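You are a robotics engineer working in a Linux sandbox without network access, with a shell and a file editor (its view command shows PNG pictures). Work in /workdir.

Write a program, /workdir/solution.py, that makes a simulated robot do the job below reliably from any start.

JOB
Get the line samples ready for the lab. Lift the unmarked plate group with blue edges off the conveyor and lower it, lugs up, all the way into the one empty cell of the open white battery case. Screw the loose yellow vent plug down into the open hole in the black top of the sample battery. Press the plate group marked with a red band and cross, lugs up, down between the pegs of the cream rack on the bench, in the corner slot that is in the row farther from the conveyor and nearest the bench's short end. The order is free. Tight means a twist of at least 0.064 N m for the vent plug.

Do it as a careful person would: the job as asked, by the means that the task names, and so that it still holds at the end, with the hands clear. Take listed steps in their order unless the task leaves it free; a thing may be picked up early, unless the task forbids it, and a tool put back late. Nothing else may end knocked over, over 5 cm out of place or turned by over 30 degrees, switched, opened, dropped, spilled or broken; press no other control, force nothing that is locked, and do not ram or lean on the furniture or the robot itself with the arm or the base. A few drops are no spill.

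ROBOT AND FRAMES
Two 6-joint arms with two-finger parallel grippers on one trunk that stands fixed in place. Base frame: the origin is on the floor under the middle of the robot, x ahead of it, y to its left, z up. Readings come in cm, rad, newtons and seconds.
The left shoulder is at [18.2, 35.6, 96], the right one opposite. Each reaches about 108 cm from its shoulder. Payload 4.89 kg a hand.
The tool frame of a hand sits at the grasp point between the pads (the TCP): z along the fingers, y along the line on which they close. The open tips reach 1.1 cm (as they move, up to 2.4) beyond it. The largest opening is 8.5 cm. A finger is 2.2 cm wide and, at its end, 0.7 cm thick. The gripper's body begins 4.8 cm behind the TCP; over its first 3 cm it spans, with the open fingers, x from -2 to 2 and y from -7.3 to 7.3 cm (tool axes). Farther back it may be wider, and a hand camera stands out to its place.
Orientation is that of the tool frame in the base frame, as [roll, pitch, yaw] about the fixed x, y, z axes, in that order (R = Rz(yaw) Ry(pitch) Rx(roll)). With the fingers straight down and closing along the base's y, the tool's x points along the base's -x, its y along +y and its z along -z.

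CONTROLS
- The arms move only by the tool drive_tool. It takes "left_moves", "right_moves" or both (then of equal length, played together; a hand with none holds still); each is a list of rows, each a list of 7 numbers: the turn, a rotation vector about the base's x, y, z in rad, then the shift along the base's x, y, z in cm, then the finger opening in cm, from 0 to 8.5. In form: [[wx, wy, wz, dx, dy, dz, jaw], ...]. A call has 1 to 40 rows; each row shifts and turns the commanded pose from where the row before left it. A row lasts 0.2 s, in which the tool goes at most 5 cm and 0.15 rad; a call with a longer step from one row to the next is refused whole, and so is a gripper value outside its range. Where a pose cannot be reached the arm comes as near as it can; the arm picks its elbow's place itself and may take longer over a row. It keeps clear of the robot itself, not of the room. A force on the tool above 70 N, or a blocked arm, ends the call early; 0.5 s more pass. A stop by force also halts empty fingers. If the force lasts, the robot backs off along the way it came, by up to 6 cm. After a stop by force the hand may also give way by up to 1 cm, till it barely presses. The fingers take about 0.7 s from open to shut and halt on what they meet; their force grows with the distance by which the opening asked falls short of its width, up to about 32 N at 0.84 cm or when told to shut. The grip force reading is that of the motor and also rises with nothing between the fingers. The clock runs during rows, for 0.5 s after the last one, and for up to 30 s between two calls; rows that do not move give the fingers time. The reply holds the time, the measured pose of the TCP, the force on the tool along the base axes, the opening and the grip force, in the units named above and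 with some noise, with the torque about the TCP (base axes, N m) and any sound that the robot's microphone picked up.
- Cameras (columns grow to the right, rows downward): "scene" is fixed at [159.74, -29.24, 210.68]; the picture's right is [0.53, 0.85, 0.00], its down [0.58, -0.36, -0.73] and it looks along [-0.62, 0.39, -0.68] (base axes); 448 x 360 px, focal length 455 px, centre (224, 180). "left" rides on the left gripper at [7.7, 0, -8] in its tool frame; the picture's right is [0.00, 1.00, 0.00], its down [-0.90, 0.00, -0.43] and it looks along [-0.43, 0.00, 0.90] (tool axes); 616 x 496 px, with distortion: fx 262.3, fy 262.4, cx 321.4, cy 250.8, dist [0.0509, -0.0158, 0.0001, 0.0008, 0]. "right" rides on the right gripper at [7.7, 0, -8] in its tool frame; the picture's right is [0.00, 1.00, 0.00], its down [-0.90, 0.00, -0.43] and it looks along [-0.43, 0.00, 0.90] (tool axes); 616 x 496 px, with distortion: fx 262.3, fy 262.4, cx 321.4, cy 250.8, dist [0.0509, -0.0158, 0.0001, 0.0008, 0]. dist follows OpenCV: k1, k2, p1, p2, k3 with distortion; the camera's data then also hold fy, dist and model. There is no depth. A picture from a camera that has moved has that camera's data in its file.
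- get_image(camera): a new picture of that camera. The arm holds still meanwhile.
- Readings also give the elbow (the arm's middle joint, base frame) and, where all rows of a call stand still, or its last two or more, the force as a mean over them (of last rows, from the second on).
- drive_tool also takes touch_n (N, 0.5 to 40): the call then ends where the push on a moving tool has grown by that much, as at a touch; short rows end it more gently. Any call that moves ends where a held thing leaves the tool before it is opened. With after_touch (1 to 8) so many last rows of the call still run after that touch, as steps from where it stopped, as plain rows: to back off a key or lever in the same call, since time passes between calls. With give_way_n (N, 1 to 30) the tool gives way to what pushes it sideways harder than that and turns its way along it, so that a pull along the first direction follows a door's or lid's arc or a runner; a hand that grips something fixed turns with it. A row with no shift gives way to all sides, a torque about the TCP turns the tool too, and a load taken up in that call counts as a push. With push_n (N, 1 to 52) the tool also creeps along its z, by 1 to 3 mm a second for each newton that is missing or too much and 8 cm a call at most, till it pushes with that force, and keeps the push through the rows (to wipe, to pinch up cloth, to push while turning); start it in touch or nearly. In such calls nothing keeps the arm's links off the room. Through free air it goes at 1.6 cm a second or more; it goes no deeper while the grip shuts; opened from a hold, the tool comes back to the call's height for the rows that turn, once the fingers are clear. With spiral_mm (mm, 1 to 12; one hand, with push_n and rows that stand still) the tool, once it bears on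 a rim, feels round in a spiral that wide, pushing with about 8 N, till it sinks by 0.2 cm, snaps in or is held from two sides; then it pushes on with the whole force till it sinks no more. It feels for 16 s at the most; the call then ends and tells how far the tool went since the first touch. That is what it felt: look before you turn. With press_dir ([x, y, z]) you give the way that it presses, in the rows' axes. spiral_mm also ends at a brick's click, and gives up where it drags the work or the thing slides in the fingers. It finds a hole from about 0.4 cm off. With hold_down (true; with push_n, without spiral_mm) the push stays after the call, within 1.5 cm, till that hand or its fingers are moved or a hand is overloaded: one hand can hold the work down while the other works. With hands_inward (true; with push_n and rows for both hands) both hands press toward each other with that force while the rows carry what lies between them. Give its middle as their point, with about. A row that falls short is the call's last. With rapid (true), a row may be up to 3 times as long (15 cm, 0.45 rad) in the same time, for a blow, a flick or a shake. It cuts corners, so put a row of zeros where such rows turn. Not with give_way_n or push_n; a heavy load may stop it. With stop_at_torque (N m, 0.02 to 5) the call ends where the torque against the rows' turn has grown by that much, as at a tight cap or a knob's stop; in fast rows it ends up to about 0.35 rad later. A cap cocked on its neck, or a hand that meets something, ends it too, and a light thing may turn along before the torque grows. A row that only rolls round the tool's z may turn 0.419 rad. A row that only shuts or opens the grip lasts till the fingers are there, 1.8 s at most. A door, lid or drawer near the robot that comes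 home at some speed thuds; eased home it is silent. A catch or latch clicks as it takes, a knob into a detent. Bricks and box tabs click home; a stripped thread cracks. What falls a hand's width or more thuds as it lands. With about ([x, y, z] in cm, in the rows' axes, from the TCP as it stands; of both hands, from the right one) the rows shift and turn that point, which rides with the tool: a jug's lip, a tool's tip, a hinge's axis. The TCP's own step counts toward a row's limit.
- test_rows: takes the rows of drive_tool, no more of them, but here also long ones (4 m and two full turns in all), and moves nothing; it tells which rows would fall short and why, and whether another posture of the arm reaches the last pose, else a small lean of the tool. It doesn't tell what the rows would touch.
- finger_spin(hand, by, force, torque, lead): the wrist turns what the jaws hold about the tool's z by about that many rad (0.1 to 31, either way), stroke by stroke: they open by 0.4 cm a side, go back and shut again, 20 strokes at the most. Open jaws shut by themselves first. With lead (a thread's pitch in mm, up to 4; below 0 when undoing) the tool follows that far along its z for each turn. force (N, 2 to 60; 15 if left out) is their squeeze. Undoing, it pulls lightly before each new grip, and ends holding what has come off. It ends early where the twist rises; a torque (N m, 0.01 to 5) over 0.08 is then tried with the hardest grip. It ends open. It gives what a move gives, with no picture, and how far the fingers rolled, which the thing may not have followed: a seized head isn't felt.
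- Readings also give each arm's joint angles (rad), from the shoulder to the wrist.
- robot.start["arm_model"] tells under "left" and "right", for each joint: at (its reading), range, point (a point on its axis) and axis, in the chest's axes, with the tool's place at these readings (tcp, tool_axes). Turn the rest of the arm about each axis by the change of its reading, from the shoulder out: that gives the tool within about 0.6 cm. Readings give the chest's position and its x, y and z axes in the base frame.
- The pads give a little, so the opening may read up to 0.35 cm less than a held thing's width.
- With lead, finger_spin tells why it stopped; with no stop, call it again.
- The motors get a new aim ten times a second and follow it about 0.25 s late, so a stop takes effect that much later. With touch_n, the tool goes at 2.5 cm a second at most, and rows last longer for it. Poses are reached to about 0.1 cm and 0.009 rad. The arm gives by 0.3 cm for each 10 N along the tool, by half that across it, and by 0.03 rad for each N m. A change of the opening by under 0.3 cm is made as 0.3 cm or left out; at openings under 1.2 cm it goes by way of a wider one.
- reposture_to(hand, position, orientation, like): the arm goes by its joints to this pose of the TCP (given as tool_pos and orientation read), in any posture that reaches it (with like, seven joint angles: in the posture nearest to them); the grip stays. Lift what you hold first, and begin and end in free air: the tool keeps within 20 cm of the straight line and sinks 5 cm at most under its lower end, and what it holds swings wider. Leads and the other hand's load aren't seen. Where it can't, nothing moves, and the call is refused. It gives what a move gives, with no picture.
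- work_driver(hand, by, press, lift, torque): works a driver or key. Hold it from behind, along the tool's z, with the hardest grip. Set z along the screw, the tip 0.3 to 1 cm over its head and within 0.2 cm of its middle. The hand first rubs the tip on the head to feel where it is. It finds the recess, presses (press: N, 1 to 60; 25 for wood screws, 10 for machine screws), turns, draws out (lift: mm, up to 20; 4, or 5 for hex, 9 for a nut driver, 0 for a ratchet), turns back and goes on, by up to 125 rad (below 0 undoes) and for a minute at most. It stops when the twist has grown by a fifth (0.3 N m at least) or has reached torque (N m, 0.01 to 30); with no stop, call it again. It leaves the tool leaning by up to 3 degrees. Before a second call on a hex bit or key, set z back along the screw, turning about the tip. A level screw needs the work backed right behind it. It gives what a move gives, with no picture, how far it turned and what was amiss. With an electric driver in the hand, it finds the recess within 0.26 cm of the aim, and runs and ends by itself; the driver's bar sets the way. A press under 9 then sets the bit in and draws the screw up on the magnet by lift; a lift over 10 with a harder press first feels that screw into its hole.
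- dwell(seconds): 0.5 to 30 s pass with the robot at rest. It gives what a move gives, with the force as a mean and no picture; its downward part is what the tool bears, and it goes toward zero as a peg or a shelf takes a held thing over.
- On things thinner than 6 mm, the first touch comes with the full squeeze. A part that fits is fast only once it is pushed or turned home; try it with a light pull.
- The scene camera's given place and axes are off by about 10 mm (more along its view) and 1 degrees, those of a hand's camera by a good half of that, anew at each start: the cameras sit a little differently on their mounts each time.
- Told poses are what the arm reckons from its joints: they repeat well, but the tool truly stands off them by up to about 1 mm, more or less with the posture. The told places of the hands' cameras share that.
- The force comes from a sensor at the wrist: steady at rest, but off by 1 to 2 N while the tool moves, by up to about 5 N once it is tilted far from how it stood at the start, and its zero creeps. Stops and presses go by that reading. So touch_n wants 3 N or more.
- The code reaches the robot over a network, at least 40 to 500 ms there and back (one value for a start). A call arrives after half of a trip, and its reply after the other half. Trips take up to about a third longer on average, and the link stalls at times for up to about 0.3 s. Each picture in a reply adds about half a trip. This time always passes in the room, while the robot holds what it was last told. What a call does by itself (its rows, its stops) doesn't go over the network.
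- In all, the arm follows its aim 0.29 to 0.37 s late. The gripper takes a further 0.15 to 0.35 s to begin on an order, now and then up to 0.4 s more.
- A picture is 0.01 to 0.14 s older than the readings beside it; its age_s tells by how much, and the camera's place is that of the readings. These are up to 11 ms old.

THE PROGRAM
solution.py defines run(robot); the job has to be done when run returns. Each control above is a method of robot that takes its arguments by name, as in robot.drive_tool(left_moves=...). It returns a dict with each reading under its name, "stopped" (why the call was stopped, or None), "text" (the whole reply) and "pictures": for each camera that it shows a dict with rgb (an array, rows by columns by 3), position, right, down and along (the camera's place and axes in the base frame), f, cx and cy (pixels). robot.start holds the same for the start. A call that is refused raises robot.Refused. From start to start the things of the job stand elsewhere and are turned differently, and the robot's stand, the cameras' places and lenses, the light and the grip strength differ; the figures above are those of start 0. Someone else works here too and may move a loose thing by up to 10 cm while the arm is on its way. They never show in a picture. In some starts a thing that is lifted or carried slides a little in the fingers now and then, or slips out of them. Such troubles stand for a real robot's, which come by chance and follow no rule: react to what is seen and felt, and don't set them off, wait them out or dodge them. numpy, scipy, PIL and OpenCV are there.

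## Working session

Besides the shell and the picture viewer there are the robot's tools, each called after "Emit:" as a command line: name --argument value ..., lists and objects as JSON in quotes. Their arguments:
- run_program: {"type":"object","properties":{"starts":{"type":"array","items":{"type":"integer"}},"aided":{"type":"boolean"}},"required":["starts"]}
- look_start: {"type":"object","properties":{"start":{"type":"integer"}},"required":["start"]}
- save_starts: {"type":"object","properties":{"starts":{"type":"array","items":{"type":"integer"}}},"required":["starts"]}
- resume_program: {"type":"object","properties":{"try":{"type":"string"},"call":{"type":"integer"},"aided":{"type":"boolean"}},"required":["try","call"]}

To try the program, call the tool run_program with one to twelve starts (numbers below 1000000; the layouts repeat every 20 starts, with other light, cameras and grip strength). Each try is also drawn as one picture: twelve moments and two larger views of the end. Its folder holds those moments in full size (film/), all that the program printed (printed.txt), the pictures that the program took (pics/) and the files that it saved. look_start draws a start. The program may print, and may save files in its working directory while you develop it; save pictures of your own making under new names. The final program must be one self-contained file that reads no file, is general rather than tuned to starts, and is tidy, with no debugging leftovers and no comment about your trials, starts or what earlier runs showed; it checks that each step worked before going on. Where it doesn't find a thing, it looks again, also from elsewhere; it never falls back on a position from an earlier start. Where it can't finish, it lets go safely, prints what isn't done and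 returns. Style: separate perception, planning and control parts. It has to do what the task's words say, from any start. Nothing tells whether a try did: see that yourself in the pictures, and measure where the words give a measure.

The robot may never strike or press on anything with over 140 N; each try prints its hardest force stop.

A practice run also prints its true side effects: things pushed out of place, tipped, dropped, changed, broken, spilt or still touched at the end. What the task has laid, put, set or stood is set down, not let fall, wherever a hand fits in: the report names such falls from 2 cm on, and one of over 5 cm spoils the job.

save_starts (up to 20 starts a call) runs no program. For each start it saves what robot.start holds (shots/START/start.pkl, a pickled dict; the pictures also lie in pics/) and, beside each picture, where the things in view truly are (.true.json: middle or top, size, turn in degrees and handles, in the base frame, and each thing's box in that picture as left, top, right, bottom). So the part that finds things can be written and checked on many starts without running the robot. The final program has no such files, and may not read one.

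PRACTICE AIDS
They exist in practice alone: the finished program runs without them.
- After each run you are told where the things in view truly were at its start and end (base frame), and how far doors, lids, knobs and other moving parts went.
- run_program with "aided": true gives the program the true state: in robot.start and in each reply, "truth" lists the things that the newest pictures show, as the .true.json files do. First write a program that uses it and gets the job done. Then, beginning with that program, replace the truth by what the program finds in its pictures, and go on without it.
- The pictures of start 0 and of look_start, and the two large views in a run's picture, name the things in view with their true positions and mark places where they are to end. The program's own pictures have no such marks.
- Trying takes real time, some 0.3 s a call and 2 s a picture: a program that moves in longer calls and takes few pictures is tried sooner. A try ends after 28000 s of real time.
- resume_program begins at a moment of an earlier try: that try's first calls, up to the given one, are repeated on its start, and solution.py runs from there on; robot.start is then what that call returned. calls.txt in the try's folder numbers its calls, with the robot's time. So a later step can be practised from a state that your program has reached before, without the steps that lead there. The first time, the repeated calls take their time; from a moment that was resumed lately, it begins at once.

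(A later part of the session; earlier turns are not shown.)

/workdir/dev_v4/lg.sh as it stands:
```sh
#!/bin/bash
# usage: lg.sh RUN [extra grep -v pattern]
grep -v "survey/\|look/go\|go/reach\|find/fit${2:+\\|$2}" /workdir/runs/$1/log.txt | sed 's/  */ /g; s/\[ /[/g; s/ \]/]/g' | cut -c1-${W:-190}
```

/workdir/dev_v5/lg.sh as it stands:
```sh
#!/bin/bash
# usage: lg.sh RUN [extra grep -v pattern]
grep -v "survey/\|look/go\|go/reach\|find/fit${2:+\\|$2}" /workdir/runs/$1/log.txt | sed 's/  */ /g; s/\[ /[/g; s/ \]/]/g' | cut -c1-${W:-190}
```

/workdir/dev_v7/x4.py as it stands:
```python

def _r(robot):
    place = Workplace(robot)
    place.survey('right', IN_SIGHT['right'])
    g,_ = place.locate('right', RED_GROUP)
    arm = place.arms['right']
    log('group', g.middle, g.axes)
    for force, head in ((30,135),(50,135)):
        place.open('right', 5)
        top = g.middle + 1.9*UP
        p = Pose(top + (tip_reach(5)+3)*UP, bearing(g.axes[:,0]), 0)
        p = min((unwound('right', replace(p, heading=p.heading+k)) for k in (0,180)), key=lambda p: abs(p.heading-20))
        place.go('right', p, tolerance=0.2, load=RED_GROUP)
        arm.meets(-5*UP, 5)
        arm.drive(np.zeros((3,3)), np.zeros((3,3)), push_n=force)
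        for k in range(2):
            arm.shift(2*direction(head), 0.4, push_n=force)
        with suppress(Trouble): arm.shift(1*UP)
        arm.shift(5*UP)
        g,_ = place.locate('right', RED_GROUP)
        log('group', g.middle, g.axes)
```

```bash
cd /workdir; cat dev/dbg.py; cat dev/lg.sh; cat dev/x3.py dev/x4.py; cat dev/s2d_fallen.py
```

```text
import pickle,builtins,time,sys,traceback
np.set_printoptions(precision=2,suppress=True,linewidth=200)
_log=open("log.txt","w"); _shots=[]; _truth={}; _st={}
def log(*a,**k): builtins.print(*a,**k,file=_log,flush=True)
def print(*a): builtins.print(*a); log('PRINT',*a)
def _who(): return '/'.join([f.name for f in traceback.extract_stack() if f.name not in('_who','_run_code','_run_module_as_main','follow','complete','call','_call','drive','<module>','run','_run','do','_pic','_fit','<lambda>','<listcomp>')][-3:])
_c=Arm.call
def _call(a,control,**arguments):
    _c(a,control,**arguments)
    t=a.readings; h=a.hand; P=a.pose; _st['n']=_st.get('n',0)+1
    o={k:v for k,v in arguments.items() if not k.endswith('moves') and k not in('hand','seconds')}
    s=t['stopped'] or ''; s='TOUCH' if 'as was asked' in s else s[:90]
    log('#%d %.0f'%(_st['n'],t['clock']),h[0],_who(),P.point,'%.0f/%.1f'%(P.heading,P.tilt),'F',np.round(t[h+'_contact_force'],1),'T',np.array(t[h+'_ft_torque']),'g',t[h+'_finger_gap'],t[h+'_gripper_force'],o or '',s,*[l for l in t['text'].split('\n') if not l.startswith(('left','right','clock','chest','stopped'))])
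Arm.call=_call
def _pic(self,hand):
    r=self.robot.get_image(camera=hand); _st['n']=_st.get('n',0)+1; v=View(r['pictures'][hand],self.arms[hand].gap); v.mount(self.cameras[hand].error)
    p=dict(r['pictures'][hand]); p['rgb']=cv2.imencode('.png',np.asarray(p['rgb']))[1]
    for t in r.get('truth',[]): _truth[t['name']]=t
    _st['truth']=r.get('truth',[]); v.index=len(_shots)
    _shots.append(dict(name=_who(),hand=hand,pic=p,truth=r.get('truth',[]),gap=self.arms[hand].gap,frames={h:a.frame for h,a in self.arms.items()},error=self.cameras[hand].error))
    return v
Workplace.picture=_pic
_f=fit_edges; _fits=[]
def fit_edges(views,model,point,axes,spans,screens=(),**k):
    f=_f(views,model,point,axes,spans,screens,**k); w=_who()
    _fits.append(dict(who=w,views=[v.index for v in views],point=point,axes=axes,spans=spans,fit=(f.point,f.axes,f.score)))
    if 'find' not in w or f.score>.3:
        near=[t for t in list(_st['truth'])+list(_truth.values()) if 'foot_top_z' in t and 'white' not in t['name']]
        c=lambda t:f.point+f.axes[:,2]*t['size'][2]/2
        t=min(near,key=lambda t:np.linalg.norm(t['centre']-c(t))+(t not in _st['truth'])*.5,default=None)
        e='' if t is None or np.linalg.norm(t['centre']-c(t))>3 else 'ERR %s %s %.1f tilt %s'%(t['name'][:9],(c(t)-t['centre'])@f.axes,wrap(bearing(f.axes[:,0])-t['yaw'],90),t['tilt'])
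        log('  fit',w.replace('/fit_edges',''),[v.index for v in views],f.point,'%.1f pitch %.1f'%(bearing(f.axes[:,0]),np.degrees(-f.axes[2,0])),'moved',(f.point-point)@f.axes,'%.2f/%.2f/%d'%(f.score,f.weakest,f.samples),e)
    return f
_r=run
def run(robot):
    try: _r(robot)
    except Exception: log(traceback.format_exc()); raise
    finally: pickle.dump((_shots,_fits),open('shots.pkl','wb'))
_ct=cell_texture
def cell_texture(*a):
    t=_ct(*a); log('   tex %.3f'%t,end=''); return t
#!/bin/bash
# usage: lg.sh RUN [extra grep -v pattern]
grep -v "survey/\|look/go\|go/reach\|find/fit\|genexpr>/fit \|find_fallen${2:+\\|$2}" /workdir/runs/$1/log.txt | sed 's/  */ /g; s/\[ /[/g; s/ \]/]/g' | cut -c1-${W:-190}


# injected drops (practice only)
_rng=np.random.default_rng(); _done=set(); DROP=('red','loo')
_carry=Step.carry
def carry(self,goal):
    k=self.kind.name[:3]
    if k in DROP and k not in _done:
        _done.add(k); a=self.arm; p=self.place
        if k=='loo':
            C=[unwound('right',Pose(self.way_up[0].point+z*UP+at_height(_rng.normal(0,2,3),0),h,t)) for z in (2,3,4) for h in range(0,360,15) for t in (80,-80)]
            C=[c for c in C if min(assess('right',[c],hand_spheres(6),self.obstacles()))>.6]; low=C[_rng.integers(min(len(C),6))]
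            p.go('right',low); a.grip(6.0); a.shift(2*UP); a.grip(0)
        else:
            way=route(self.hand,a.pose,unwound(self.hand,goal),p.shapes[self.hand],p.obstacles(self.hand,self.kind),True)
            P=along([a.pose]+way,2.5,6); n=max(2,int(len(P)*(_rng.uniform(.55,1) if k=='blu' else _rng.uniform(.1,.7))))
            pts,ax=stacked([a.pose]+P[:n]); turns=Rotation.from_matrix(ax[1:]@ax[:-1].transpose(0,2,1)).as_rotvec()
            rows=np.c_[turns,np.diff(pts,axis=0),np.zeros(n)]
            roll=_rng.choice([-1,1])*.1*direction(P[n-1].heading)*ROLL
            rows=np.vstack([rows,[[*roll,0,0,0,0]]*3])
            for f in range(0,len(rows),40): a.call('drive_tool',**{self.hand+'_moves':rows[f:f+40].tolist()})
            a.grip(6.0); a.shift(3*UP); a.grip(0); a.drive(np.array([-roll]*3),np.zeros((3,3)))
        print('DROP',k,self.held()[0].round(1)); raise Trouble('dropped')
    _carry(self,goal)
ROLL=1.6
Step.carry=carry
_tr=Workplace.trace
def trace(self,hand,kind,foot):
    _tr(self,hand,kind,foot); b=self.places.get(kind)
    nm={'red':'red-crossed plate group','blu':'plate group','loo':'vent plug'}[kind.name[:3]]
    T=[(t['centre'],t['yaw'],t['tilt']) for t in _st['truth'] if t['name']==nm]
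    print('TRACE',None if b is None else (b.middle.round(1),round(b.heading),round(b.tilt)),'true',sorted(T,key=lambda t:abs(t[0][2]-108.2))[-1:])
Workplace.trace=trace
_sh=Step.shift
def shift(self,m):
    print('SHIFT',self.kind.name[:3],'path' if m.path else 'air','tilt %.0f->%.0f'%(m.thing.tilt,m.target.tilt),m.thing.middle.round(),m.target.middle.round(),'grip',m.grip.local.heading,m.grip.local.tilt,m.grip.opening); _sh(self,m)
Step.shift=shift
LoadBlueGroup.complete=lambda self:True

def _r(robot):
    place = Workplace(robot)
    place.survey('right', IN_SIGHT['right'])
    place.first_places[BLUE_GROUP] = Box(np.array([111,50.6,92]),45,WITH_LUGS)
    place.trace('right', RED_GROUP, np.array([68.7,-12.6,99.]))
    print(RackRedGroup(place).complete())
# ======================================================================================================
# Perception: things that have fallen
# ======================================================================================================

class Space:
    """A block of the room above the bench, without what the known things fill."""
    CELL = 0.7

    def __init__(self, views, screens, low, high):
        self.views, self.screens, self.low = views, screens, np.array([*low, BENCH_Z - 2])
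        ranges = (np.arange(a, b, self.CELL) for a, b in zip(self.low, [*high, BENCH_Z + 36]))
        self.grid = np.stack(np.meshgrid(*ranges, indexing='ij'), -1)
        self.empty = np.all([screen.distance(self.grid) > 0.3 for screen in screens], axis=0)

    def evidence(self, layer):
        """High where many of the pictures show a colour."""
        total = 0
        for view in self.views:
            pixels = view.project(self.grid)
            total = total + view.sees(pixels) * sample(relief(view.layer(layer), cv2.MORPH_DILATE, 5), pixels)
        return gaussian_filter((total / len(self.views)) ** 2 * self.empty, 1.0, mode='constant')

    def values(self, evidence, points):
        cells = ((points - self.low) / self.CELL + 0.5).astype(np.intp)
        return evidence.ravel()[np.ravel_multi_index(np.moveaxis(cells, -1, 0), evidence.shape, mode='clip')]

    def peaks(self, evidence, count):
        tops = (evidence == maximum_filter(evidence, 5)) & (evidence > 0.2 * evidence.max())
        return self.grid[tops][np.argsort(-evidence[tops])[:count]]


def climb(rate, middles, random):
    """Poses (middles, axes) that `rate` likes, the best first: random ones at the middles, bettered step by step."""
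    axes = Rotation.random(len(middles), random).as_matrix()
    kept = np.argsort(-rate(middles, axes))[:150]
    middles, axes = middles[kept], axes[kept]
    for spread in np.repeat([2.0, 1.4, 1.0, 0.6, 0.3], 3):
        steps = spread * random.normal(size=(40, 6)) * (np.arange(40) > 0)[:, None]
        near = middles[:, None] + steps[:, :3], axes[:, None] @ Rotation.from_rotvec(0.14 * steps[:, 3:]).as_matrix()
        rates = rate(*near)
        middles, axes = (each[np.arange(len(kept)), rates.argmax(1)] for each in near)
    order = np.argsort(-rates.max(1))
    return middles[order], axes[order]


def find_fallen_group(kind, space):
    """A plate group in any attitude, or None. One that rests on a face is preferred to one that leans."""
    marks = [(space.evidence(layer), np.vstack(points) - kind.size[2] / 2 * UP) for layer in ('violet', 'red')
             if (points := [part.points[::3] for part in kind.model if part.layer == layer])]

    def rate(middles, axes):
        sunk = BENCH_Z - 0.7 - middles[..., 2] + np.abs(axes[..., 2, :]) @ (kind.size - LUG_HEIGHT * UP) / 2
        return sum(space.values(evidence, middles[..., None, :] + points @ axes.swapaxes(-1, -2)).mean(-1)
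                   for evidence, points in marks) - 0.02 * sunk.clip(0)

    def fit(box, turns):
        return fit_edges(space.views, kind.model, box.foot, box.axes, np.r_[1.4, 1.4, 1.4, turns], space.screens)

    random, boxes = np.random.default_rng(0), []
    blobs = space.peaks(gaussian_filter(sum(evidence for evidence, _ in marks), 5, mode='constant'), 3)
    for blob in blobs:
        for middle, axes in zip(*climb(rate, blob + random.normal(0, 3.5, (20000, 3)), random)):
            box = Box.around(middle, axes, kind.size)
            if all(np.linalg.norm(box.foot - known.foot) > 2.5 or abs(box.axes[:, 0] @ known.axes[:, 0]) < 0.95
                   for known in boxes):
                boxes.append(box)
    boxes = sorted(boxes, key=lambda box: -rate(box.middle, box.axes))[:12]
    leaning = sorted((fit(box, [10, 10, 10]) for box in boxes), key=lambda fit: -fit.score)[:3]
    rated = []
    for box in (each.box(kind.size) for each in leaning):
        upright = np.eye(3)[np.abs(box.axes[2]).argmax()]
        righting = Rotation.align_vectors([UP], [box.axes @ upright * np.sign(box.axes[2] @ upright)])[0]
        resting = Box.around(box.middle, righting.as_matrix() @ box.axes, kind.size)
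        rated += [(1.0, fit(box, [6, 6, 6])), (1.1, fit(resting, 6 * upright))]
    return kind.best(rated)


def with_open_end_as_foot(plug, views):
    """The plug is a cap, dull inside. An end that no picture shows counts as half as bright as its wall."""
    def shine(point, outward):
        seen = [(view, view.project(point)) for view in views
                if outward @ (view.place - point) > 0.2 * np.linalg.norm(view.place - point)]
        return [sample(view.layer('yellow') * view.layer('light'), pixel) for view, pixel in seen if view.sees(pixel)]

    axis = plug.axes[:, 2]
    wall = shine(plug.middle + (PLUG_RADIUS * UP if abs(axis[2]) < 0.5 else 0.8 * UP + 1.2 * END), UP) or [0.0]
    foot, top = (np.mean(shine(plug.middle + side * axis * PLUG_HEIGHT / 2, side * axis) or 0.5 * np.mean(wall))
                 for side in (-1, 1))
    return plug if foot < top else Box.around(plug.middle, plug.axes * [-1, 1, -1], plug.size)


def find_fallen_plug(kind, space):
    """The vent plug on an end or on its side, or None."""
    attitudes = [(np.eye(3), 0)] + [(pitched(heading, 90), 20) for heading in range(0, 180, 30)]
    fits = [fit_edges(space.views, kind.model, Box.around(peak, axes, kind.size).foot, axes,
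                      [1.2, 1.2, 1.2, swing, 0, 0], space.screens)
            for peak in space.peaks(space.evidence('yellow'), 6) for axes, swing in attitudes]
    plug = kind.best((1.0, fit) for fit in fits)
    return plug and with_open_end_as_foot(plug, space.views)


def find_fallen(kind, space):
    return (find_fallen_plug if kind is LOOSE_PLUG else find_fallen_group)(kind, space)
```

```bash
cd /workdir; ls runs | tail -30; W=200 dev/lg.sh 037_start109 | grep -n "enter\|cross_pegs\|work/shift\|PRINT" | head -70
```

```text
031_start10
031_start14
031_start18
031_start19
031_start2
031_start7
032_start84
032_start87
032_start89
032_start92
032_start95
032_start98
033_start98
034_start98
035_start98
036_start100
036_start101
036_start102
036_start103
036_start104
036_start105
036_start106
036_start107
036_start108
036_start109
036_start110
036_start111
037_start102
037_start107
037_start109
7:PRINT Trying to screw the vent plug into the sample battery: the right hand stopped in row 4 (right hand): the held thing left the tool; the commanded pose is now the measured one.
48:PRINT Trying to screw the vent plug into the sample battery: no grip reaches the loose vent plug as it stands or lies.
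107: fit cross_pegs/fit_held [85] [81.45 0.09 98.91] 45.3 pitch -2.0 moved [0.17 -0.03 -0.66] 0.84/0.63/212 ERR red-cross [0.05 -0.04 0.06] 0.3 tilt 2
108: fit cross_pegs/fit_held [85] [81.45 0.08 98.9] 45.3 pitch -2.0 moved [0.2 -0.04 0.33] 0.84/0.60/212 ERR red-cross [0.05 -0.05 0.05] 0.3 tilt 2
109: fit cross_pegs/fit_held [85] [81.48 0.1 98.67] 45.3 pitch -2.3 moved [0.27 -0.04 1.09] 0.81/0.27/212 ERR red-cross [0.04 -0.05 -0.18] 0.3 tilt 2
110: fit cross_pegs/fit_held [85] [81.64 0.26 95.55] 45.3 pitch -2.8 moved [0.4 -0.04 -1.04] 0.61/0.00/222 
111:#285 693 r cross_pegs/reach/move [81.47 0.39 108.07] 45/18.2 F [0.4 0.7 -12.3] T [-0.05 0.02 0.01] g 3.81 20.4 
112:#286 697 r cross_pegs/meets/shift [86.42 -4.65 107.99] 45/18.2 F [0.3 1.2 -12.6] T [-0.12 -0.02 -0.01] g 3.81 20.7 {'touch_n': 4} 
113:#287 698 r enter/reach/move [86.49 -4.57 107.99] 45/18.2 F [0.7 1.4 -12.8] T [-0.14 0.03 -0.01] g 3.81 20.9 
114:#288 701 r enter/meets/shift [86.52 -4.54 106.25] 45/18.1 F [0.2 0.9 -12.3] T [-0.11 0. -0.03] g 3.81 20.5 {'touch_n': 3.5} TOUCH
115:#289 702 r enter/meets/shift [86.51 -4.57 106.23] 45/18.1 F [-0.7 0.5 -10.6] T [-0.14 -0.02 -0.05] g 3.81 20.3 {'touch_n': 3.5} TOUCH
116:#290 704 r work/enter/shift [86.51 -4.6 107.18] 45/18.1 F [0.3 0.8 -13.1] T [-0.06 0. -0.01] g 3.81 20.5 
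117:#291 706 r enter/reach/move [86.26 -4.35 107.24] 45/18.0 F [1.8 -0.7 -12.5] T [-0.24 -0.01 0.06] g 3.81 20.6 
118:#292 707 r enter/meets/shift [86.26 -4.32 106.72] 45/18.1 F [1.3 0.1 -13.2] T [-0.16 -0.01 -0.01] g 3.81 20.4 {'touch_n': 3.5} TOUCH
119:#293 708 r enter/meets/shift [86.25 -4.34 106.7] 45/18.2 F [1.8 0.3 -12.1] T [-0.22 -0.05 0.05] g 3.81 20.5 {'touch_n': 3.5} TOUCH
120:#294 710 r work/enter/shift [86.24 -4.33 107.63] 45/18.1 F [0.7 0.7 -13.2] T [-0.07 0.04 0.] g 3.81 21.0 
121:#295 711 r enter/reach/move [86.66 -4.75 107.7] 45/18.1 F [0.6 1.2 -12.8] T [-0.14 0.05 -0.02] g 3.81 21.1 
122:#296 712 r enter/meets/shift [86.66 -4.82 107.57] 45/18.0 F [0.3 0.6 -10.9] T [-0.14 0.08 -0.01] g 3.81 20.2 {'touch_n': 3.5} TOUCH
123:#297 714 r enter/meets/shift [86.67 -4.82 107.55] 45/18.0 F [-0.1 0.9 -12.] T [-0.12 -0.04 -0.03] g 3.81 21.0 {'touch_n': 3.5} TOUCH
124:#298 715 r work/enter/shift [86.69 -4.8 108.51] 45/18.5 F [0.6 1. -13.3] T [-0.09 0.06 0.] g 3.81 21.3 
125:#299 716 r enter/reach/move [86.68 -4.39 108.49] 45/18.0 F [0.5 0.4 -13.2] T [-0.02 0.03 0.] g 3.81 20.8 
126:#300 719 r enter/meets/shift [86.68 -4.42 106.29] 45/18.0 F [0. 0.5 -10.7] T [-0.13 0.06 -0.01] g 3.81 20.4 {'touch_n': 3.5} TOUCH
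127:#301 720 r enter/meets/shift [86.63 -4.4 106.25] 45/18.0 F [-0.3 0.8 -10.4] T [-0.18 0.05 -0.04] g 3.81 20.9 {'touch_n': 3.5} TOUCH
128:#302 722 r work/enter/shift [86.7 -4.35 107.21] 45/17.9 F [0.5 1.2 -13.2] T [-0.12 0.04 -0.04] g 3.81 20.4 
129:#303 723 r enter/reach/move [86.21 -4.82 107.28] 45/18.3 F [0.8 1.3 -13.5] T [-0.12 0.09 -0.01] g 3.81 20.1 
130:#304 725 r enter/meets/shift [86.25 -4.83 106.12] 45/18.3 F [0.5 0.7 -12.9] T [-0.05 0.05 -0.01] g 3.81 20.9 {'touch_n': 3.5} TOUCH
131:#305 726 r enter/meets/shift [86.21 -4.87 106.07] 45/18.3 F [0.6 1.2 -13.1] T [-0.12 0.05 -0.01] g 3.81 20.7 {'touch_n': 3.5} TOUCH
132:#306 728 r work/enter/shift [86.28 -4.87 107.07] 45/18.3 F [0. 0.8 -12.8] T [-0.09 -0.01 -0.03] g 3.81 20.4 
133:#307 729 r enter/reach/move [86.46 -4.14 107.06] 45/18.3 F [0.4 -0.7 -12.7] T [-0.18 -0.11 0.04] g 3.81 20.8 
134:#308 730 r enter/meets/shift [86.44 -4.2 106.78] 45/18.5 F [0.6 0.2 -11.8] T [-0.03 -0.05 0.02] g 3.81 20.3 {'touch_n': 3.5} TOUCH
135:#309 732 r enter/meets/shift [86.4 -4.2 106.78] 45/18.5 F [1.3 0.6 -12.] T [-0.15 -0.07 0.01] g 3.81 20.5 {'touch_n': 3.5} TOUCH
136:#310 733 r work/enter/shift [86.49 -4.18 107.75] 45/18.5 F [0.8 -0.3 -13.] T [-0.02 0.02 -0.02] g 3.81 20.7 
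137:#311 734 r enter/reach/move [86.83 -4.53 107.78] 45/17.9 F [0.7 1.6 -12.7] T [-0.2 0.08 -0.03] g 3.81 20.6 
138:#312 736 r enter/reach/move [86.92 -4.6 107.78] 45/18.3 F [-1.3 1.8 -13.1] T [0.02 0.12 -0.11] g 3.81 20.5 
139:#313 738 r enter/meets/shift [86.9 -4.61 106.22] 45/18.3 F [0.2 1.1 -11.8] T [-0.03 0.22 -0.06] g 3.81 21.0 {'touch_n': 3.5} TOUCH
140:#314 739 r enter/meets/shift [86.88 -4.63 106.2] 45/18.3 F [-0.7 0.8 -11.3] T [-0.02 0.12 -0.07] g 3.81 19.9 {'touch_n': 3.5} TOUCH
141:#315 741 r work/enter/shift [86.94 -4.57 107.14] 46/18.3 F [0. 2. -13.4] T [-0.16 0.07 -0.07] g 3.81 20.5 
142:#316 742 r enter/reach/move [86.07 -4.73 107.07] 45/18.4 F [1.4 0.6 -13.1] T [-0.25 -0.05 -0.03] g 3.81 20.1 
143:#317 743 r enter/reach/move [86.08 -4.58 107.25] 45/18.4 F [1.2 0.7 -12.8] T [-0.27 -0.06 0.] g 3.81 20.9 
144:#318 745 r enter/meets/shift [86.04 -4.62 106.78] 45/18.5 F [1.1 -0.3 -11.7] T [-0.09 -0.07 0.05] g 3.81 20.4 {'touch_n': 3.5} TOUCH
145:#319 746 r enter/meets/shift [86.04 -4.62 106.79] 45/18.4 F [0.8 -0.3 -11.4] T [-0.09 -0.04 0.05] g 3.81 21.0 {'touch_n': 3.5} TOUCH
146:#320 747 r work/enter/shift [86.08 -4.56 107.76] 45/18.4 F [1.3 0.2 -13.9] T [-0.2 -0.06 0.01] g 3.81 20.8 
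147:#321 748 r enter/reach/move [86.41 -4.98 107.75] 46/18.2 F [0.3 1.3 -13.5] T [-0.04 0.09 -0.04] g 3.81 20.6 
148:#322 751 r enter/meets/shift [86.43 -5.01 106.12] 46/18.1 F [0.1 0.8 -11.8] T [-0.13 0.04 -0.01] g 3.81 20.5 {'touch_n': 3.5} TOUCH
149:#323 752 r enter/meets/shift [86.43 -5.03 106.1] 46/18.1 F [-0.8 0.5 -11.3] T [-0.14 0.1 -0.1] g 3.81 20.3 {'touch_n': 3.5} TOUCH
150:#324 754 r work/enter/shift [86.46 -5.03 106.97] 46/18.2 F [0.6 0.9 -12.9] T [-0.09 0.09 0.01] g 3.81 20.2 
151:#325 755 r enter/reach/move [86.87 -4.16 107.02] 45/18.1 F [0.5 0.8 -12.7] T [-0.08 0.06 -0.03] g 3.81 20.6 
152:#326 756 r enter/meets/shift [86.83 -4.13 106.38] 45/18.2 F [0.5 1.4 -0.8] T [-0.15 0.02 -0.03] g 3.89 0.0 {'touch_n': 3.5} TOUCH
153:#327 758 r enter/meets/shift [86.84 -4.14 106.37] 45/18.3 F [0.5 2. -0.8] T [-0.15 -0.02 -0.03] g 3.81 20.8 {'touch_n': 3.5} TOUCH
154:#328 759 r work/enter/shift [86.94 -4.09 107.02] 45/18.3 F [0.4 2.5 -9.4] T [-0.03 -0.07 -0.07] g 3.81 20.6 
155:#329 760 r enter/reach/move [86.1 -4.91 107.64] 45/18.9 F [5.2 5.9 -0.6] T [0.1 -0.17 -0.05] g 3.81 20.3 
156:#330 762 r enter/reach/move [86.11 -4.88 107.62] 46/18.6 F [6.5 10.7 8.1] T [0.11 -0.15 -0.11] g 3.81 20.9 
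157:PRINT Trying to press the red-marked plate group into the rack: the right hand fell 0.6 cm short of its aim.
170:PRINT Trying to press the red-marked plate group into the rack: the right hand stopped in row 6 (right hand): the held thing left the tool; the commanded pose is now the measured one.
179: fit cross_pegs/fit_held [105] [81.55 0.26 99.88] 45.4 pitch 10.9 moved [0.34 -0.08 0.27] 0.35/0.21/158 
180: fit cross_pegs/fit_held [105] [80.77 -0.53 97.52] 45.4 pitch 12.6 moved [-0.46 -0.09 -1.29] 0.32/0.20/202 ERR red-cross [-1.81 -0.07 1.52] 0.4 tilt 38
181: fit cross_pegs/fit_held [105] [80.87 -0.4 96.9] 45.4 pitch 12.6 moved [-0.37 -0.07 -0.88] 0.34/0.03/223 ERR red-cross [-1.5 -0.05 0.96] 0.4 tilt 38
182: fit cross_pegs/fit_held [105] [80.88 -0.37 96.89] 45.4 pitch 12.3 moved [-0.57 -0.06 0.09] 0.34/0.06/220 ERR red-cross [-1.51 -0.04 0.96] 0.4 tilt 38
183: fit cross_pegs/fit_held [106, 107, 108] [81.22 -0.06 100.01] 45.4 pitch 6.7 moved [-0.08 -0.06 0.42] 0.13/0.00/788 
184: fit cross_pegs/fit_held [106, 107, 108] [80.64 -0.66 97.65] 45.4 pitch 10.2 moved [-0.69 -0.07 -1.06] 0.15/0.00/868 ERR red-cross [-2.07 0. 1.84] 0.4 tilt 41
185: fit cross_pegs/fit_held [106, 107, 108] [80.64 -0.67 97.67] 45.4 pitch 10.2 moved [-0.87 -0.07 -0.06] 0.14/0.00/912 ERR red-cross [-2.09 0. 1.86] 0.4 tilt 41
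186: fit cross_pegs/fit_held [106, 107, 108] [80.04 -1.24 96.32] 45.4 pitch 11.9 moved [-1.61 -0.05 -0.61] 0.15/0.00/883 ERR red-cross [-2.44 0.01 0.3] 0.4 tilt 41
187:PRINT Trying to press the red-marked plate group into the rack: the red-marked plate group does not show in the hand as it should.
189:PRINT Trying to put the red-marked plate group back: the right hand stopped in row 19 (right hand): the held thing left the tool; the commanded pose is now the measured one.
197: fit cross_pegs/fit_held [117] [81.29 0.02 99.11] 45.2 pitch -1.9 moved [0.12 -0.08 -0.46] 0.83/0.61/210 ERR red-cross [0.04 -0.01 0.05] 0.2 tilt 2
198: fit cross_pegs/fit_held [117] [81.26 -0.01 99.11] 45.2 pitch -1.6 moved [0.11 -0.08 0.54] 0.83/0.61/211 ERR red-cross [0.04 -0. 0.05] 0.2 tilt 2
199: fit cross_pegs/fit_held [117] [81.35 0.08 98.54] 45.2 pitch -2.2 moved [0.26 -0.08 0.96] 0.77/0.00/211 ERR red-cross [0.07 -0.01 -0.52] 0.2 tilt 2
200: fit cross_pegs/fit_held [117] [81.4 0.13 95.61] 45.2 pitch -2.2 moved [0.26 -0.08 -0.97] 0.63/0.01/226 
201:#428 1044 r cross_pegs/reach/move [81.52 0.36 107.83] 45/18.4 F [0.1 0.6 -13.1] T [-0.02 -0.05 -0.01] g 3.81 20.6 
202:#429 1048 r cross_pegs/meets/shift [86.26 -4.3 107.66] 45/18.2 F [0.9 0.8 -8.5] T [-0.08 0.1 0.01] g 3.81 20.3 {'touch_n': 4} TOUCH
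```

```bash
cd /workdir; grep -h "work/shift\|fit.*cross_pegs\|cross_pegs/fit" runs/03[0-5]*/log.txt | sed 's/  */ /g' | cut -c1-200 | tail -70; cat dev/s2b_fit.py | sed -n 90,194p
```

```text
#163 382 r work/shift [ 82.45 5.53 103.36] -135/-35.1 F [ 1.7 0.5 -8.1] T [0.13 0. 0. ] g 3.82 31.6 {'touch_n': 20} TOUCH
#161 403 r work/shift [ 79.34 2.3 101.92] 46/20.4 F [ 0. 1.1 -8.7] T [-0.11 0.01 -0.06] g 3.89 30.5 {'touch_n': 20} TOUCH
#149 424 r work/shift [ 75.9 6. 101.91] 45/20.0 F [-0.3 0.7 -9.5] T [ 0.18 -0.37 -0.03] g 3.92 42.2 {'touch_n': 20} TOUCH stops so far: 1, the hardest at 82 N
#147 368 r work/shift [ 78.82 1.74 102.57] 45/19.8 F [-0.8 0.7 -6.9] T [ 0.15 -0.1 0.02] g 3.81 35.6 {'touch_n': 20} TOUCH
#190 428 r work/shift [ 82.93 -1.26 101.96] 45/22.7 F [ 0.5 0.3 -11.3] T [ 0.11 -0.01 0.03] g 3.93 31.2 {'touch_n': 20} TOUCH
#197 498 r work/shift [ 86.42 -4.72 101.74] 45/20.0 F [-1.2 -0.9 -8.4] T [ 0.07 -0.14 -0.05] g 4.0 34.4 {'touch_n': 20} TOUCH
#99 235 r work/shift [ 82.63 -1.41 101.84] -135/-14.7 F [-0.4 -1. -7.2] T [ 0.39 -0.03 0.05] g 3.83 32.7 {'touch_n': 20} TOUCH
#92 221 r work/shift [ 86.3 -4.77 101.78] 45/20.2 F [ 0.5 -0.1 -9.7] T [ 0.1 -0.23 0.07] g 3.93 39.9 {'touch_n': 20} TOUCH
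#121 307 r work/shift [ 86.54 -4.87 101.93] 45/20.1 F [-0.1 -0.6 -8.6] T [-0.03 -0.19 -0.02] g 3.88 44.5 {'touch_n': 20} TOUCH
#143 389 r work/shift [ 86.27 -4.97 104.53] 45/20.8 F [ 0.8 -1. -5.9] T [0.2 0.11 0.1 ] g 3.8 37.1 {'touch_n': 20} TOUCH
#124 310 r work/shift [ 82.48 -1.7 103.55] -135/-34.5 F [ 1.3 0.1 -9.1] T [ 0.1 -0.1 -0.02] g 3.8 23.9 {'touch_n': 20} TOUCH
#119 524 r _r/work/shift [ 86.43 -4.74 105.27] 45/19.7 F [-0.2 0. -7.4] T [ 0.05 -0.17 -0.01] g 3.8 42.7 {'touch_n': 20} TOUCH
def painted(corners):
    """The edges of a convex patch on a level face."""
    corners = np.array(corners, float)
    return [(a, b, corners.mean(0) - (a + b) / 2, UP, -UP) for a, b in zip(corners, np.roll(corners, -1, 0))]


def rectangle(length, width, z):
    return [(x * length / 2, y * width / 2, z) for x, y in ((-1, -1), (1, -1), (1, 1), (-1, 1))]


def cylinder_outline(x, y, radius, height, foot=0.0):
    segments = []
    for angle, (z, cap) in itertools.product(range(0, 360, 15), ((foot, -UP), (foot + height, UP))):
        out, across = direction(angle), 0.1 * direction(angle + 90)
        middle = np.array([x, y, z]) + radius * out
        segments += [(middle - across, middle + across, -out - cap, *faces) for faces in ((out, cap), (cap, out))]
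    return segments


@dataclass
class Fit:
    point: np.ndarray
    axes: np.ndarray
    score: float            # near 1 where the edges that should show do so, near 0 where none does
    weakest: float          # the same for the part of the model that agrees least
    samples: int

    def box(self, size):
        return Box.of(self.point, self.axes, size)


PROFILE = np.linspace(-1, 1, 81)


def nudged(point, axes, step, pivot):
    """A pose after a step (x, y, z, and turns about x, y, z in degrees) in its own frame."""
    turned = axes @ Rotation.from_rotvec(step[3:], degrees=True).as_matrix()
    return point + axes @ step[:3] + (axes - turned) @ pivot, turned


def probe(view, part, point, axes, spans, pivot, screens):
    """Edge strength across each visible sample, and how far along that profile a step of the pose moves it."""
    world = point + part.points @ axes.T
    toward = view.place - world
    distance = np.linalg.norm(toward, axis=1)
    facing = np.einsum('nkj,nj->nk', part.faces @ axes.T, toward) / distance[:, None]
    flat = (part.faces[:, 0] == -part.faces[:, 1]).all(1)
    pixels = view.project(world)
    shown = (facing[:, 0] > 0.25 * flat) & (facing[:, 1] < 0) & view.sees(pixels) & (distance < 70)
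    for screen in screens:
        sight = world[:, None] + toward[:, None] * np.linspace(0.04, 0.9, 16)[:, None]
        shown &= screen.distance(sight.reshape(-1, 3)).reshape(len(world), -1).min(1) > 0
    if not shown.any():
        return None
    local, world, pixels, scale = part.points[shown], world[shown], pixels[shown], view.lens[0, 0] / distance[shown]
    run = view.project(world + 0.05 * part.tangents[shown] @ axes.T) - pixels
    run /= np.linalg.norm(run, axis=1, keepdims=True) + 1e-9
    across = run[:, ::-1] * [1, -1]
    across *= np.sign(((view.project(world + 0.05 * part.inward[shown] @ axes.T) - pixels) * across).sum(1))[:, None]
    moves = np.zeros((len(world), 6))
    for k in np.flatnonzero(spans):
        moved, turned = nudged(point, axes, 0.01 * np.eye(6)[k], pivot)
        moves[:, k] = ((view.project(moved + local @ turned.T) - pixels) * across).sum(1) / 0.01
    extent = np.maximum(np.abs(moves) @ spans, 4.0)
    blur = np.maximum(np.maximum(extent / 14, 1.0), 0.04 * scale)

    def values(offset):
        centres = pixels[:, None] + (PROFILE * extent[:, None] + offset[:, None])[..., None] * across[:, None]
        spread = (0.12 * scale).clip(1.0, 4.0)[:, None, None] * run[:, None]
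        return sum(sample(view.layer(part.layer), centres + k * spread) for k in (-1, 0, 1)) / 3

    if part.line_width:
        half = np.maximum(part.line_width * scale, 1.5 * blur)
        strength = values(0 * half) - (values(half) + values(-half)) / 2
    else:
        strength = (values(blur) - values(-blur) + values(0.5 * blur) - values(-0.5 * blur)) / 1.5
    strength = strength.clip(0) * view.sees(pixels[:, None] + (PROFILE * extent[:, None])[..., None] * across[:, None])
    strength /= strength.max(1, keepdims=True) + 0.04
    return strength, moves / extent[:, None], np.sqrt(scale / 10).clip(0.5, 1.3)


def fit_edges(views, model, point, axes, spans, screens=()):
    """Moves a model, by up to about `spans`, to where its edges agree best with the pictures."""
    spans = np.array(spans, float)
    free, pivot = np.flatnonzero(spans), 0.7 * max(part.points[:, 2].max() for part in model) * UP
    ticks = np.linspace(-1, 1, 9 if len(free) < 4 else 7 if len(free) < 5 else 5)
    steps = np.zeros((len(ticks) ** len(free), 6))
    steps[:, free] = list(itertools.product(ticks, repeat=len(free)))
    while True:
        found = [(*seen, np.full(len(seen[0]), k)) for view in views for k, part in enumerate(model)
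                 if (seen := probe(view, part, point, axes, spans, pivot, screens))]
        if not found:
            return Fit(point, axes, 0.0, 0.0, 0)
        strength, moves, weight, part = (np.concatenate(column) for column in zip(*found))
        index = ((moves * spans).astype(np.float32) @ steps.T.astype(np.float32) * 40 + 40.5).astype(np.intp)
        agreement = np.take_along_axis(strength, index, 1)
        scores = weight @ agreement / weight.sum() - 0.002 * (steps ** 2).sum(1)
        best = scores.argmax()
        point, axes = nudged(point, axes, steps[best] * spans, pivot)
        if spans[:3].max() < 0.16:
            weakest = min(agreement[part == k, best].mean() for k in set(part))
            return Fit(point, axes, float(scores[best]), float(weakest), len(weight))
        spans = spans * 0.5
```

```bash
cd /workdir; W=170 dev/lg.sh 037_start109 | sed -n 1,100p | cut -c1-170
```

```text
 fit refit/fit [12, 13] [76.96 -25.88 90.] 144.3 pitch -0.0 moved [-0. 0.02 0.] 0.61/0.50/401 ERR dry sampl [-0.03 -0.05 0.05] 0.3 tilt 0
 fit refit/fit [14, 15] [66.46 -8.46 90.] 0.0 pitch -0.0 moved [-0.06 0. 0.] 0.93/0.93/48 ERR vent plug [-0.04 0.04 0.] -45.0 tilt 0
 fit confirm/fit [16] [66.39 -8.53 90.] 0.0 pitch -0.0 moved [-0.07 -0.07 0.] 0.87/0.87/24 ERR vent plug [-0.11 -0.03 0.] -45.0 tilt 0
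#39 90 r take/meets/shift [66.1 -8.56 92.89] 9/24.9 F [1.4 0.9 -0.6] T [-0.1 0.15 -0.02] g 4.74 0.0 {'touch_n': 6} 
#40 93 r bring/take/grip [66.1 -8.56 92.9] 9/24.9 F [0.5 0.8 -0.8] T [-0.07 0.02 -0.02] g 2.66 21.2 
#41 98 r bring/lift/move [66.03 -8.57 113.69] 9/25.2 F [0.5 0.8 -1.3] T [-0.06 0. -0.04] g 2.66 21.4 
PRINT Trying to screw the vent plug into the sample battery: the right hand stopped in row 4 (right hand): the held thing left the tool; the commanded pose is now the mea
#44 103 r recover/grip [69.69 -15.16 115.] 11/25.2 F [0.4 1.1 -1.4] T [-0.12 -0.04 -0.05] g 0.0 16.8 
#45 105 r let_go/let_go/grip [69.69 -15.16 115.] 11/25.2 F [0.5 1. -1.5] T [-0.11 -0.04 -0.05] g 3.66 0.1 
#46 107 r recover/move [69.67 -15.19 121.98] 11/25.0 F [0.2 0.5 -1.] T [-0.05 -0.03 0.] g 3.66 0.1 
 fit refit/fit [22, 23] [76.99 -25.87 90.] 144.4 pitch -0.0 moved [-0.02 -0.02 0.] 0.64/0.56/369 ERR dry sampl [-0.06 -0.07 0.05] 0.4 tilt 0
 fit refit/fit [24, 25] [61.36 -12.42 91.53] 180.0 pitch -0.0 moved [0. -0.02 0.22] 0.92/0.92/48 ERR vent plug [-0.06 -0.02 0.07] 19.0 tilt 180
 fit confirm/fit [26] [61.16 -12.5 91.56] 180.0 pitch -0.0 moved [0.2 -0.09 -0.03] 0.85/0.85/24 ERR vent plug [0.14 -0.1 0.04] 19.0 tilt 180
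#69 158 r take/meets/shift [60.08 -12.79 92.65] 15/44.8 F [0.8 0.7 -2.3] T [0.01 -0.15 -0.03] g 4.66 0.0 {'touch_n': 6} 
#70 160 r shift/take/grip [60.07 -12.8 92.65] 15/44.9 F [0.5 0.7 -1.4] T [0.03 -0.23 -0.03] g 2.66 20.8 
#71 162 r shift/lift/move [60.08 -12.75 99.66] 15/45.2 F [0.7 0.6 -3.] T [0.02 -0.23 -0.03] g 2.66 21.0 
#75 176 r shift/meets/shift [54.33 -12.57 92.61] -90/-45.1 F [1. 0.9 -2.5] T [0.23 0.07 0.08] g 2.63 20.7 {'touch_n': 4.0} TOUCH
#76 178 r shift/meets/shift [54.33 -12.58 92.61] -90/-45.1 F [0.8 0.8 -1.6] T [0.22 0.06 0.07] g 2.63 20.7 {'touch_n': 4.0} TOUCH
#77 180 r let_go/let_go/grip [54.33 -12.58 92.61] -90/-45.1 F [0.6 0.2 -2.7] T [0.25 0.06 0.09] g 3.66 0.1 
#78 182 r let_go/back_off/move [54.29 -12.59 97.62] -90/-45.1 F [0.4 -0.2 -2.6] T [0.28 0.06 0.05] g 3.66 0.1 
 fit refit/fit [32, 33] [54.61 -10.08 91.43] 141.3 pitch 57.3 moved [-0.08 -0. 0.19] 0.81/0.81/48 ERR vent plug [-0.03 0.02 0.08] -38.7 tilt 90
 fit confirm/fit [34] [54.63 -10.3 91.45] 141.3 pitch 57.3 moved [-0.02 0.02 0.22] 0.90/0.90/24 ERR vent plug [-0.05 0.04 0.3] -38.7 tilt 90
#96 227 r take/meets/shift [54.65 -11.81 93.06] 91/30.2 F [0.1 0.4 -1.5] T [0.06 0.03 0.01] g 4.66 0.0 {'touch_n': 6} 
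#97 229 r shift/take/grip [54.65 -11.81 93.06] 91/30.1 F [0.2 0.7 -1.4] T [0. 0.03 0.02] g 2.66 21.3 
#98 232 r shift/lift/move [54.58 -11.86 100.07] 91/30.1 F [-0.1 0.9 -1.7] T [0.02 -0.04 0.02] g 2.66 20.8 
#102 245 r shift/meets/shift [61.08 -7.78 93.39] 180/-18.2 F [0.3 0.8 0.7] T [-0.09 -0.02 -0.02] g 2.66 21.0 {'touch_n': 4.0} TOUCH
#103 246 r shift/meets/shift [61.08 -7.78 93.39] 180/-18.2 F [0.2 0.4 1.] T [-0.06 -0.03 -0.03] g 2.66 21.0 {'touch_n': 4.0} TOUCH
#104 248 r let_go/let_go/grip [61.08 -7.78 93.39] 180/-18.2 F [0.2 0.1 -0.8] T [-0.03 -0.02 -0.01] g 3.74 0.1 
#105 250 r let_go/back_off/move [61.06 -7.81 98.41] 180/-18.2 F [0.2 0.4 -1.] T [-0.04 -0.03 0.] g 3.74 0.0 
 fit refit/fit [40, 41] [60.93 -7.77 91.54] 180.0 pitch -0.0 moved [0. 0. 0.17] 0.93/0.93/48 ERR vent plug [-0.03 0.03 0.06] 38.0 tilt 180
 fit confirm/fit [42] [60.76 -7.88 91.56] 180.0 pitch -0.0 moved [0.18 -0.11 -0.02] 0.86/0.86/24 ERR vent plug [0.14 -0.08 0.04] 38.0 tilt 180
#123 296 r take/meets/shift [59.71 -8.5 92.61] 30/44.8 F [0.5 0.7 -2.3] T [0.07 -0.16 -0.03] g 4.74 0.1 {'touch_n': 6} 
#124 298 r shift/take/grip [59.72 -8.5 92.62] 30/44.8 F [0.4 0.6 -2.5] T [0.09 -0.19 -0.03] g 2.66 20.9 
#125 300 r shift/lift/move [59.83 -8.46 99.7] 30/44.7 F [0.5 0.8 -3.] T [0.09 -0.23 -0.04] g 2.66 20.4 
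#129 315 r shift/meets/shift [54.3 -12.54 92.67] -90/-45.1 F [0.7 0.6 -2.5] T [0.17 0.07 0.07] g 2.63 20.9 {'touch_n': 4.0} TOUCH
#130 316 r shift/meets/shift [54.31 -12.54 92.64] -90/-45.1 F [0.3 0.8 -2.] T [0.23 0.03 0.02] g 2.63 21.0 {'touch_n': 4.0} TOUCH
#131 318 r let_go/let_go/grip [54.31 -12.54 92.65] -90/-45.1 F [0.5 0.6 -2.6] T [0.2 0.06 0.06] g 3.66 0.0 
#132 320 r let_go/back_off/move [54.24 -12.57 97.61] -90/-44.8 F [0.5 0.7 -3.5] T [0.3 0.05 0.06] g 3.66 0.0 
 fit refit/fit [48, 49] [54.02 -10. 91.41] 118.9 pitch 57.3 moved [-0.06 0. 0.17] 0.83/0.83/48 ERR vent plug [-0.01 0.02 0.1] 28.9 tilt 90
 fit confirm/fit [50] [54.04 -10.27 91.41] 118.9 pitch 57.3 moved [-0. 0.02 0.27] 0.90/0.90/24 ERR vent plug [-0.01 0.04 0.37] 28.9 tilt 90
#151 366 r take/meets/shift [54.06 -11.73 93.03] 90/30.0 F [0.3 1.2 -1.1] T [-0.04 0.04 0.03] g 4.66 0.0 {'touch_n': 6} 
#152 368 r shift/take/grip [54.07 -11.73 93.04] 90/30.0 F [0.4 0.8 -1.] T [-0.01 0.06 0.04] g 2.66 20.9 
#153 371 r shift/lift/move [53.94 -11.77 100.04] 90/30.0 F [0.2 0.8 -2.3] T [0.06 0.02 0.01] g 2.66 20.9 
#156 383 r shift/meets/shift [54.88 -10.67 93.32] -0/-17.9 F [-0.7 0.4 1.2] T [-0.04 -0.08 0.01] g 2.66 20.7 {'touch_n': 4.0} TOUCH
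#157 384 r shift/meets/shift [54.88 -10.67 93.32] -0/-17.9 F [-0.6 0.1 1.1] T [-0.01 -0.1 0.] g 2.66 20.9 {'touch_n': 4.0} TOUCH
#158 386 r let_go/let_go/grip [54.88 -10.67 93.32] -0/-17.9 F [-0.8 0.3 0.4] T [-0.05 -0.1 0.01] g 3.74 0.1 
#159 388 r let_go/back_off/move [54.88 -10.67 98.27] -0/-17.8 F [-0.5 0.5 -0.6] T [-0.05 0. 0.02] g 3.74 0.1 
PRINT Trying to screw the vent plug into the sample battery: no grip reaches the loose vent plug as it stands or lies.
#170 414 r recover/grip [54.79 -10.64 109.67] -67/5.0 F [-0.7 0.4 -0.1] T [-0.05 -0.06 0.01] g 3.74 0.1 
#171 416 r let_go/let_go/grip [54.79 -10.64 109.67] -67/5.0 F [-0.6 0.4 -0.1] T [-0.06 -0.05 0.] g 3.74 0.2 
 fit refit/fit [56, 57] [76.96 -25.88 90.] 144.3 pitch -0.0 moved [0.02 0.02 0.] 0.63/0.54/369 ERR dry sampl [-0.04 -0.05 0.05] 0.3 tilt 0
 fit refit/fit [58, 59] [54.82 -10.59 91.54] 180.0 pitch -0.0 moved [0. 0. 0.17] 0.90/0.90/48 ERR vent plug [-0.02 0.01 0.06] -39.0 tilt 180
 fit confirm/fit [60] [54.78 -10.59 91.61] 180.0 pitch -0.0 moved [0.04 0. -0.07] 0.94/0.94/24 ERR vent plug [0.02 0.01 -0.01] -39.0 tilt 180
#184 444 r take/meets/shift [54.75 -12.01 92.63] -90/-45.1 F [0.2 0.7 -2.3] T [0.17 0.02 0.01] g 4.74 0.1 {'touch_n': 6} 
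#185 446 r shift/take/grip [54.75 -12.01 92.65] -90/-45.1 F [0. 0.5 -2.1] T [0.17 0.01 0.] g 2.66 20.2 
#186 448 r shift/lift/move [54.81 -11.86 99.61] -90/-44.8 F [-0.4 1.4 -3.2] T [0.19 -0.02 -0.06] g 2.66 21.1 
#190 463 r shift/meets/shift [59.91 -8.7 92.62] 30/45.0 F [1.2 1. -2.3] T [0.16 -0.17 0.06] g 2.66 21.0 {'touch_n': 4.0} TOUCH
#191 464 r shift/meets/shift [59.91 -8.71 92.62] 30/45.0 F [0.8 0.8 -2.2] T [0.13 -0.24 0.] g 2.66 21.0 {'touch_n': 4.0} TOUCH
#192 466 r let_go/let_go/grip [59.91 -8.72 92.62] 30/45.0 F [0.7 0.4 -2.8] T [0.13 -0.18 0.04] g 3.66 0.0 
#193 468 r let_go/back_off/move [59.91 -8.71 97.6] 30/45.0 F [0.8 0.4 -3.1] T [0.12 -0.19 0.01] g 3.66 0.0 
 fit refit/fit [66, 67] [60.97 -8.2 91.22] 0.0 pitch 57.3 moved [0.18 -0.02 0.03] 0.89/0.89/48 ERR vent plug [0.18 0.05 0.1] -30.0 tilt 90
 fit confirm/fit [68] [60.77 -8.29 91.59] 0.0 pitch 57.3 moved [-0.37 0.02 -0.22] 0.89/0.89/24 ERR vent plug [-0.19 0.08 -0.12] -30.0 tilt 90
#210 507 r take/meets/shift [61.94 -8.21 93.11] 30/0.3 F [0. 0.9 0.] T [-0.12 0.01 0.] g 4.66 0.0 {'touch_n': 6} 
#211 510 r shift/take/grip [61.94 -8.21 93.11] 30/0.3 F [0.2 1. 0.] T [-0.13 0.05 -0.01] g 2.66 20.3 
#212 512 r shift/lift/move [61.84 -8.26 100.05] 30/-0.2 F [0.6 0.9 0.6] T [-0.11 0.11 0.] g 2.66 20.6 
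#214 520 r shift/meets/shift [60.31 -8.4 92.73] 30/48.2 F [0.9 0.1 -2.4] T [0.19 -0.29 0.04] g 2.66 20.9 {'touch_n': 4.0} TOUCH
#215 521 r shift/meets/shift [60.31 -8.4 92.73] 30/48.2 F [1. 0. -2.] T [0.19 -0.26 0.05] g 2.66 20.7 {'touch_n': 4.0} TOUCH
#216 523 r let_go/let_go/grip [60.3 -8.4 92.74] 30/48.2 F [0.5 0.1 -2.9] T [0.15 -0.24 0.03] g 3.66 0.1 
#217 525 r let_go/back_off/move [60.32 -8.4 97.69] 30/48.1 F [0.6 0.8 -3.7] T [0.15 -0.29 -0.05] g 3.66 0.0 
 fit refit/fit [74, 75] [60.7 -8.1 90.04] 0.0 pitch -0.0 moved [0. -0.02 0.] 0.93/0.93/48 ERR vent plug [0. -0. 0.04] 32.0 tilt 0
 fit confirm/fit [76] [60.72 -8.12 90.12] 0.0 pitch -0.0 moved [0.02 -0.02 0.08] 0.92/0.92/24 ERR vent plug [0.02 -0.02 0.12] 32.0 tilt 0
#234 562 r take/meets/shift [60.69 -8.09 92.61] 82/-0.0 F [0.1 1. 0.2] T [-0.15 0.04 -0.01] g 4.66 0.1 {'touch_n': 6} 
#235 564 r bring/take/grip [60.68 -8.08 92.63] 82/-0.1 F [0.5 1.2 0.3] T [-0.18 0.1 0.01] g 2.66 20.6 
#236 570 r bring/lift/move [60.69 -8.08 113.56] 82/-0.1 F [-0.4 0.7 -0.4] T [-0.1 -0.05 0.] g 2.66 21.0 
 fit confirm/fit [77] [77.03 -25.93 90.] 144.0 pitch -0.0 moved [-0.09 -0. 0.] 0.62/0.58/107 ERR dry sampl [-0.12 -0.05 0.05] -0.0 tilt 0
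#240 577 r bring/reach/move [84.85 -34.33 111.81] 40/0.0 F [0.4 0.7 -0.2] T [-0.1 0.06 0.01] g 2.66 20.9 
#241 580 r bring/meets/shift [84.86 -34.32 110.36] 40/-0.0 F [0.7 1.2 0.6] T [-0.05 0.06 0.] g 2.66 20.5 {'touch_n': 4} TOUCH
#242 582 r bring/meets/shift [84.86 -34.33 110.36] 40/0.1 F [0.6 1.6 1.4] T [-0.09 0.06 0.02] g 2.66 20.7 {'touch_n': 4} TOUCH
#243 584 r work/screw/grip [84.86 -34.32 110.36] 40/0.1 F [0.6 1. 0.7] T [-0.05 0.05 0.01] g 2.66 20.2 
#244 588 r work/screw [84.86 -34.29 110.31] -29/-0.0 F [-3.2 3. -1.8] T [0.11 0. 0.01] g 2.66 20.9 
#245 591 r work/screw/grip [84.85 -34.29 110.31] -29/-0.1 F [0. 1. 0.2] T [-0.14 0.01 -0.01] g 3.74 0.1 
#246 595 r work/screw [84.87 -34.36 110.4] 41/0.1 F [-0.1 0.4 0.2] T [-0.06 0.01 -0.01] g 3.74 0.1 
#247 598 r work/screw/grip [84.84 -34.32 110.42] 41/0.1 F [-1.3 2.2 0.5] T [0.01 0.06 -0.02] g 2.66 20.3 
#248 602 r work/screw [84.86 -34.3 110.34] -29/-0.2 F [-1.5 3.5 -0.3] T [-0.12 0.11 0.] g 2.66 20.2 
#249 604 r work/screw/grip [84.9 -34.38 110.34] -29/-0.1 F [0.6 1.1 0.] T [-0.17 0.1 0.01] g 3.66 0.0 
#250 609 r work/screw [84.91 -34.39 110.35] 40/-0.1 F [0.3 0.6 0.2] T [-0.08 0.06 0.] g 3.66 0.0 
#251 611 r work/screw/grip [84.85 -34.32 110.36] 41/-0.1 F [-2.1 2.1 0.1] T [-0.04 0.04 0.] g 2.66 18.7 
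#252 616 r work/screw [84.84 -34.29 110.31] -29/-0.2 F [-3.7 3.3 0.2] T [-0.1 -0.18 0.02] g 2.66 19.0 
#253 618 r work/screw/grip [84.9 -34.37 110.39] -29/0.2 F [-0.4 1.1 -0.1] T [-0.15 -0.04 0.] g 3.74 0.0 
#254 622 r work/screw [84.9 -34.38 110.39] 41/0.0 F [0.3 0.5 0.4] T [-0.05 0.09 0.] g 3.74 0.1 
#255 624 r work/screw/grip [84.85 -34.33 110.4] 41/0.0 F [-0.7 2.5 0.3] T [-0.04 0.22 0.] g 2.66 20.7 
#256 629 r work/screw [84.9 -34.28 110.34] -29/-0.1 F [-1. 3.3 0.4] T [-0.11 0.08 0.17] g 2.66 20.5 
#257 631 r work/screw/grip [84.91 -34.33 110.34] -30/-0.1 F [0.7 0.6 0.3] T [-0.08 0.1 0.01] g 3.74 0.1 
#258 636 r work/screw [84.92 -34.36 110.36] 41/-0.1 F [0.4 0.9 0.1] T [-0.12 0.05 -0.01] g 3.74 0.1 
#259 638 r work/screw/grip [84.88 -34.31 110.37] 41/-0.1 F [-1.5 2.8 0.6] T [-0.08 0.1 0.04] g 2.66 18.2 
#260 642 r work/screw [84.89 -34.31 110.36] -29/-0.2 F [-0.4 3.7 0.6] T [-0.08 -0.02 0.19] g 2.66 18.9 
#261 644 r work/screw/grip [84.91 -34.36 110.37] -29/-0.2 F [0. 1.2 0.2] T [-0.18 -0.01 0.] g 3.74 0.0 
#262 646 r let_go/let_go/grip [84.91 -34.36 110.37] -29/-0.2 F [0. 0.9 0.1] T [-0.14 -0.01 0.] g 3.74 0.1 
#263 648 r let_go/back_off/move [84.89 -34.38 114.3] -29/-0.2 F [0.1 1. 0.3] T [-0.15 0.03 -0.01] g 3.74 0.1 
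 fit refit/fit [78, 79] [76.95 -25.89 90.] 144.4 pitch -0.0 moved [-0. 0.02 0.] 0.68/0.63/370 ERR dry sampl [-0.04 -0.03 0.05] 0.4 tilt 0
```

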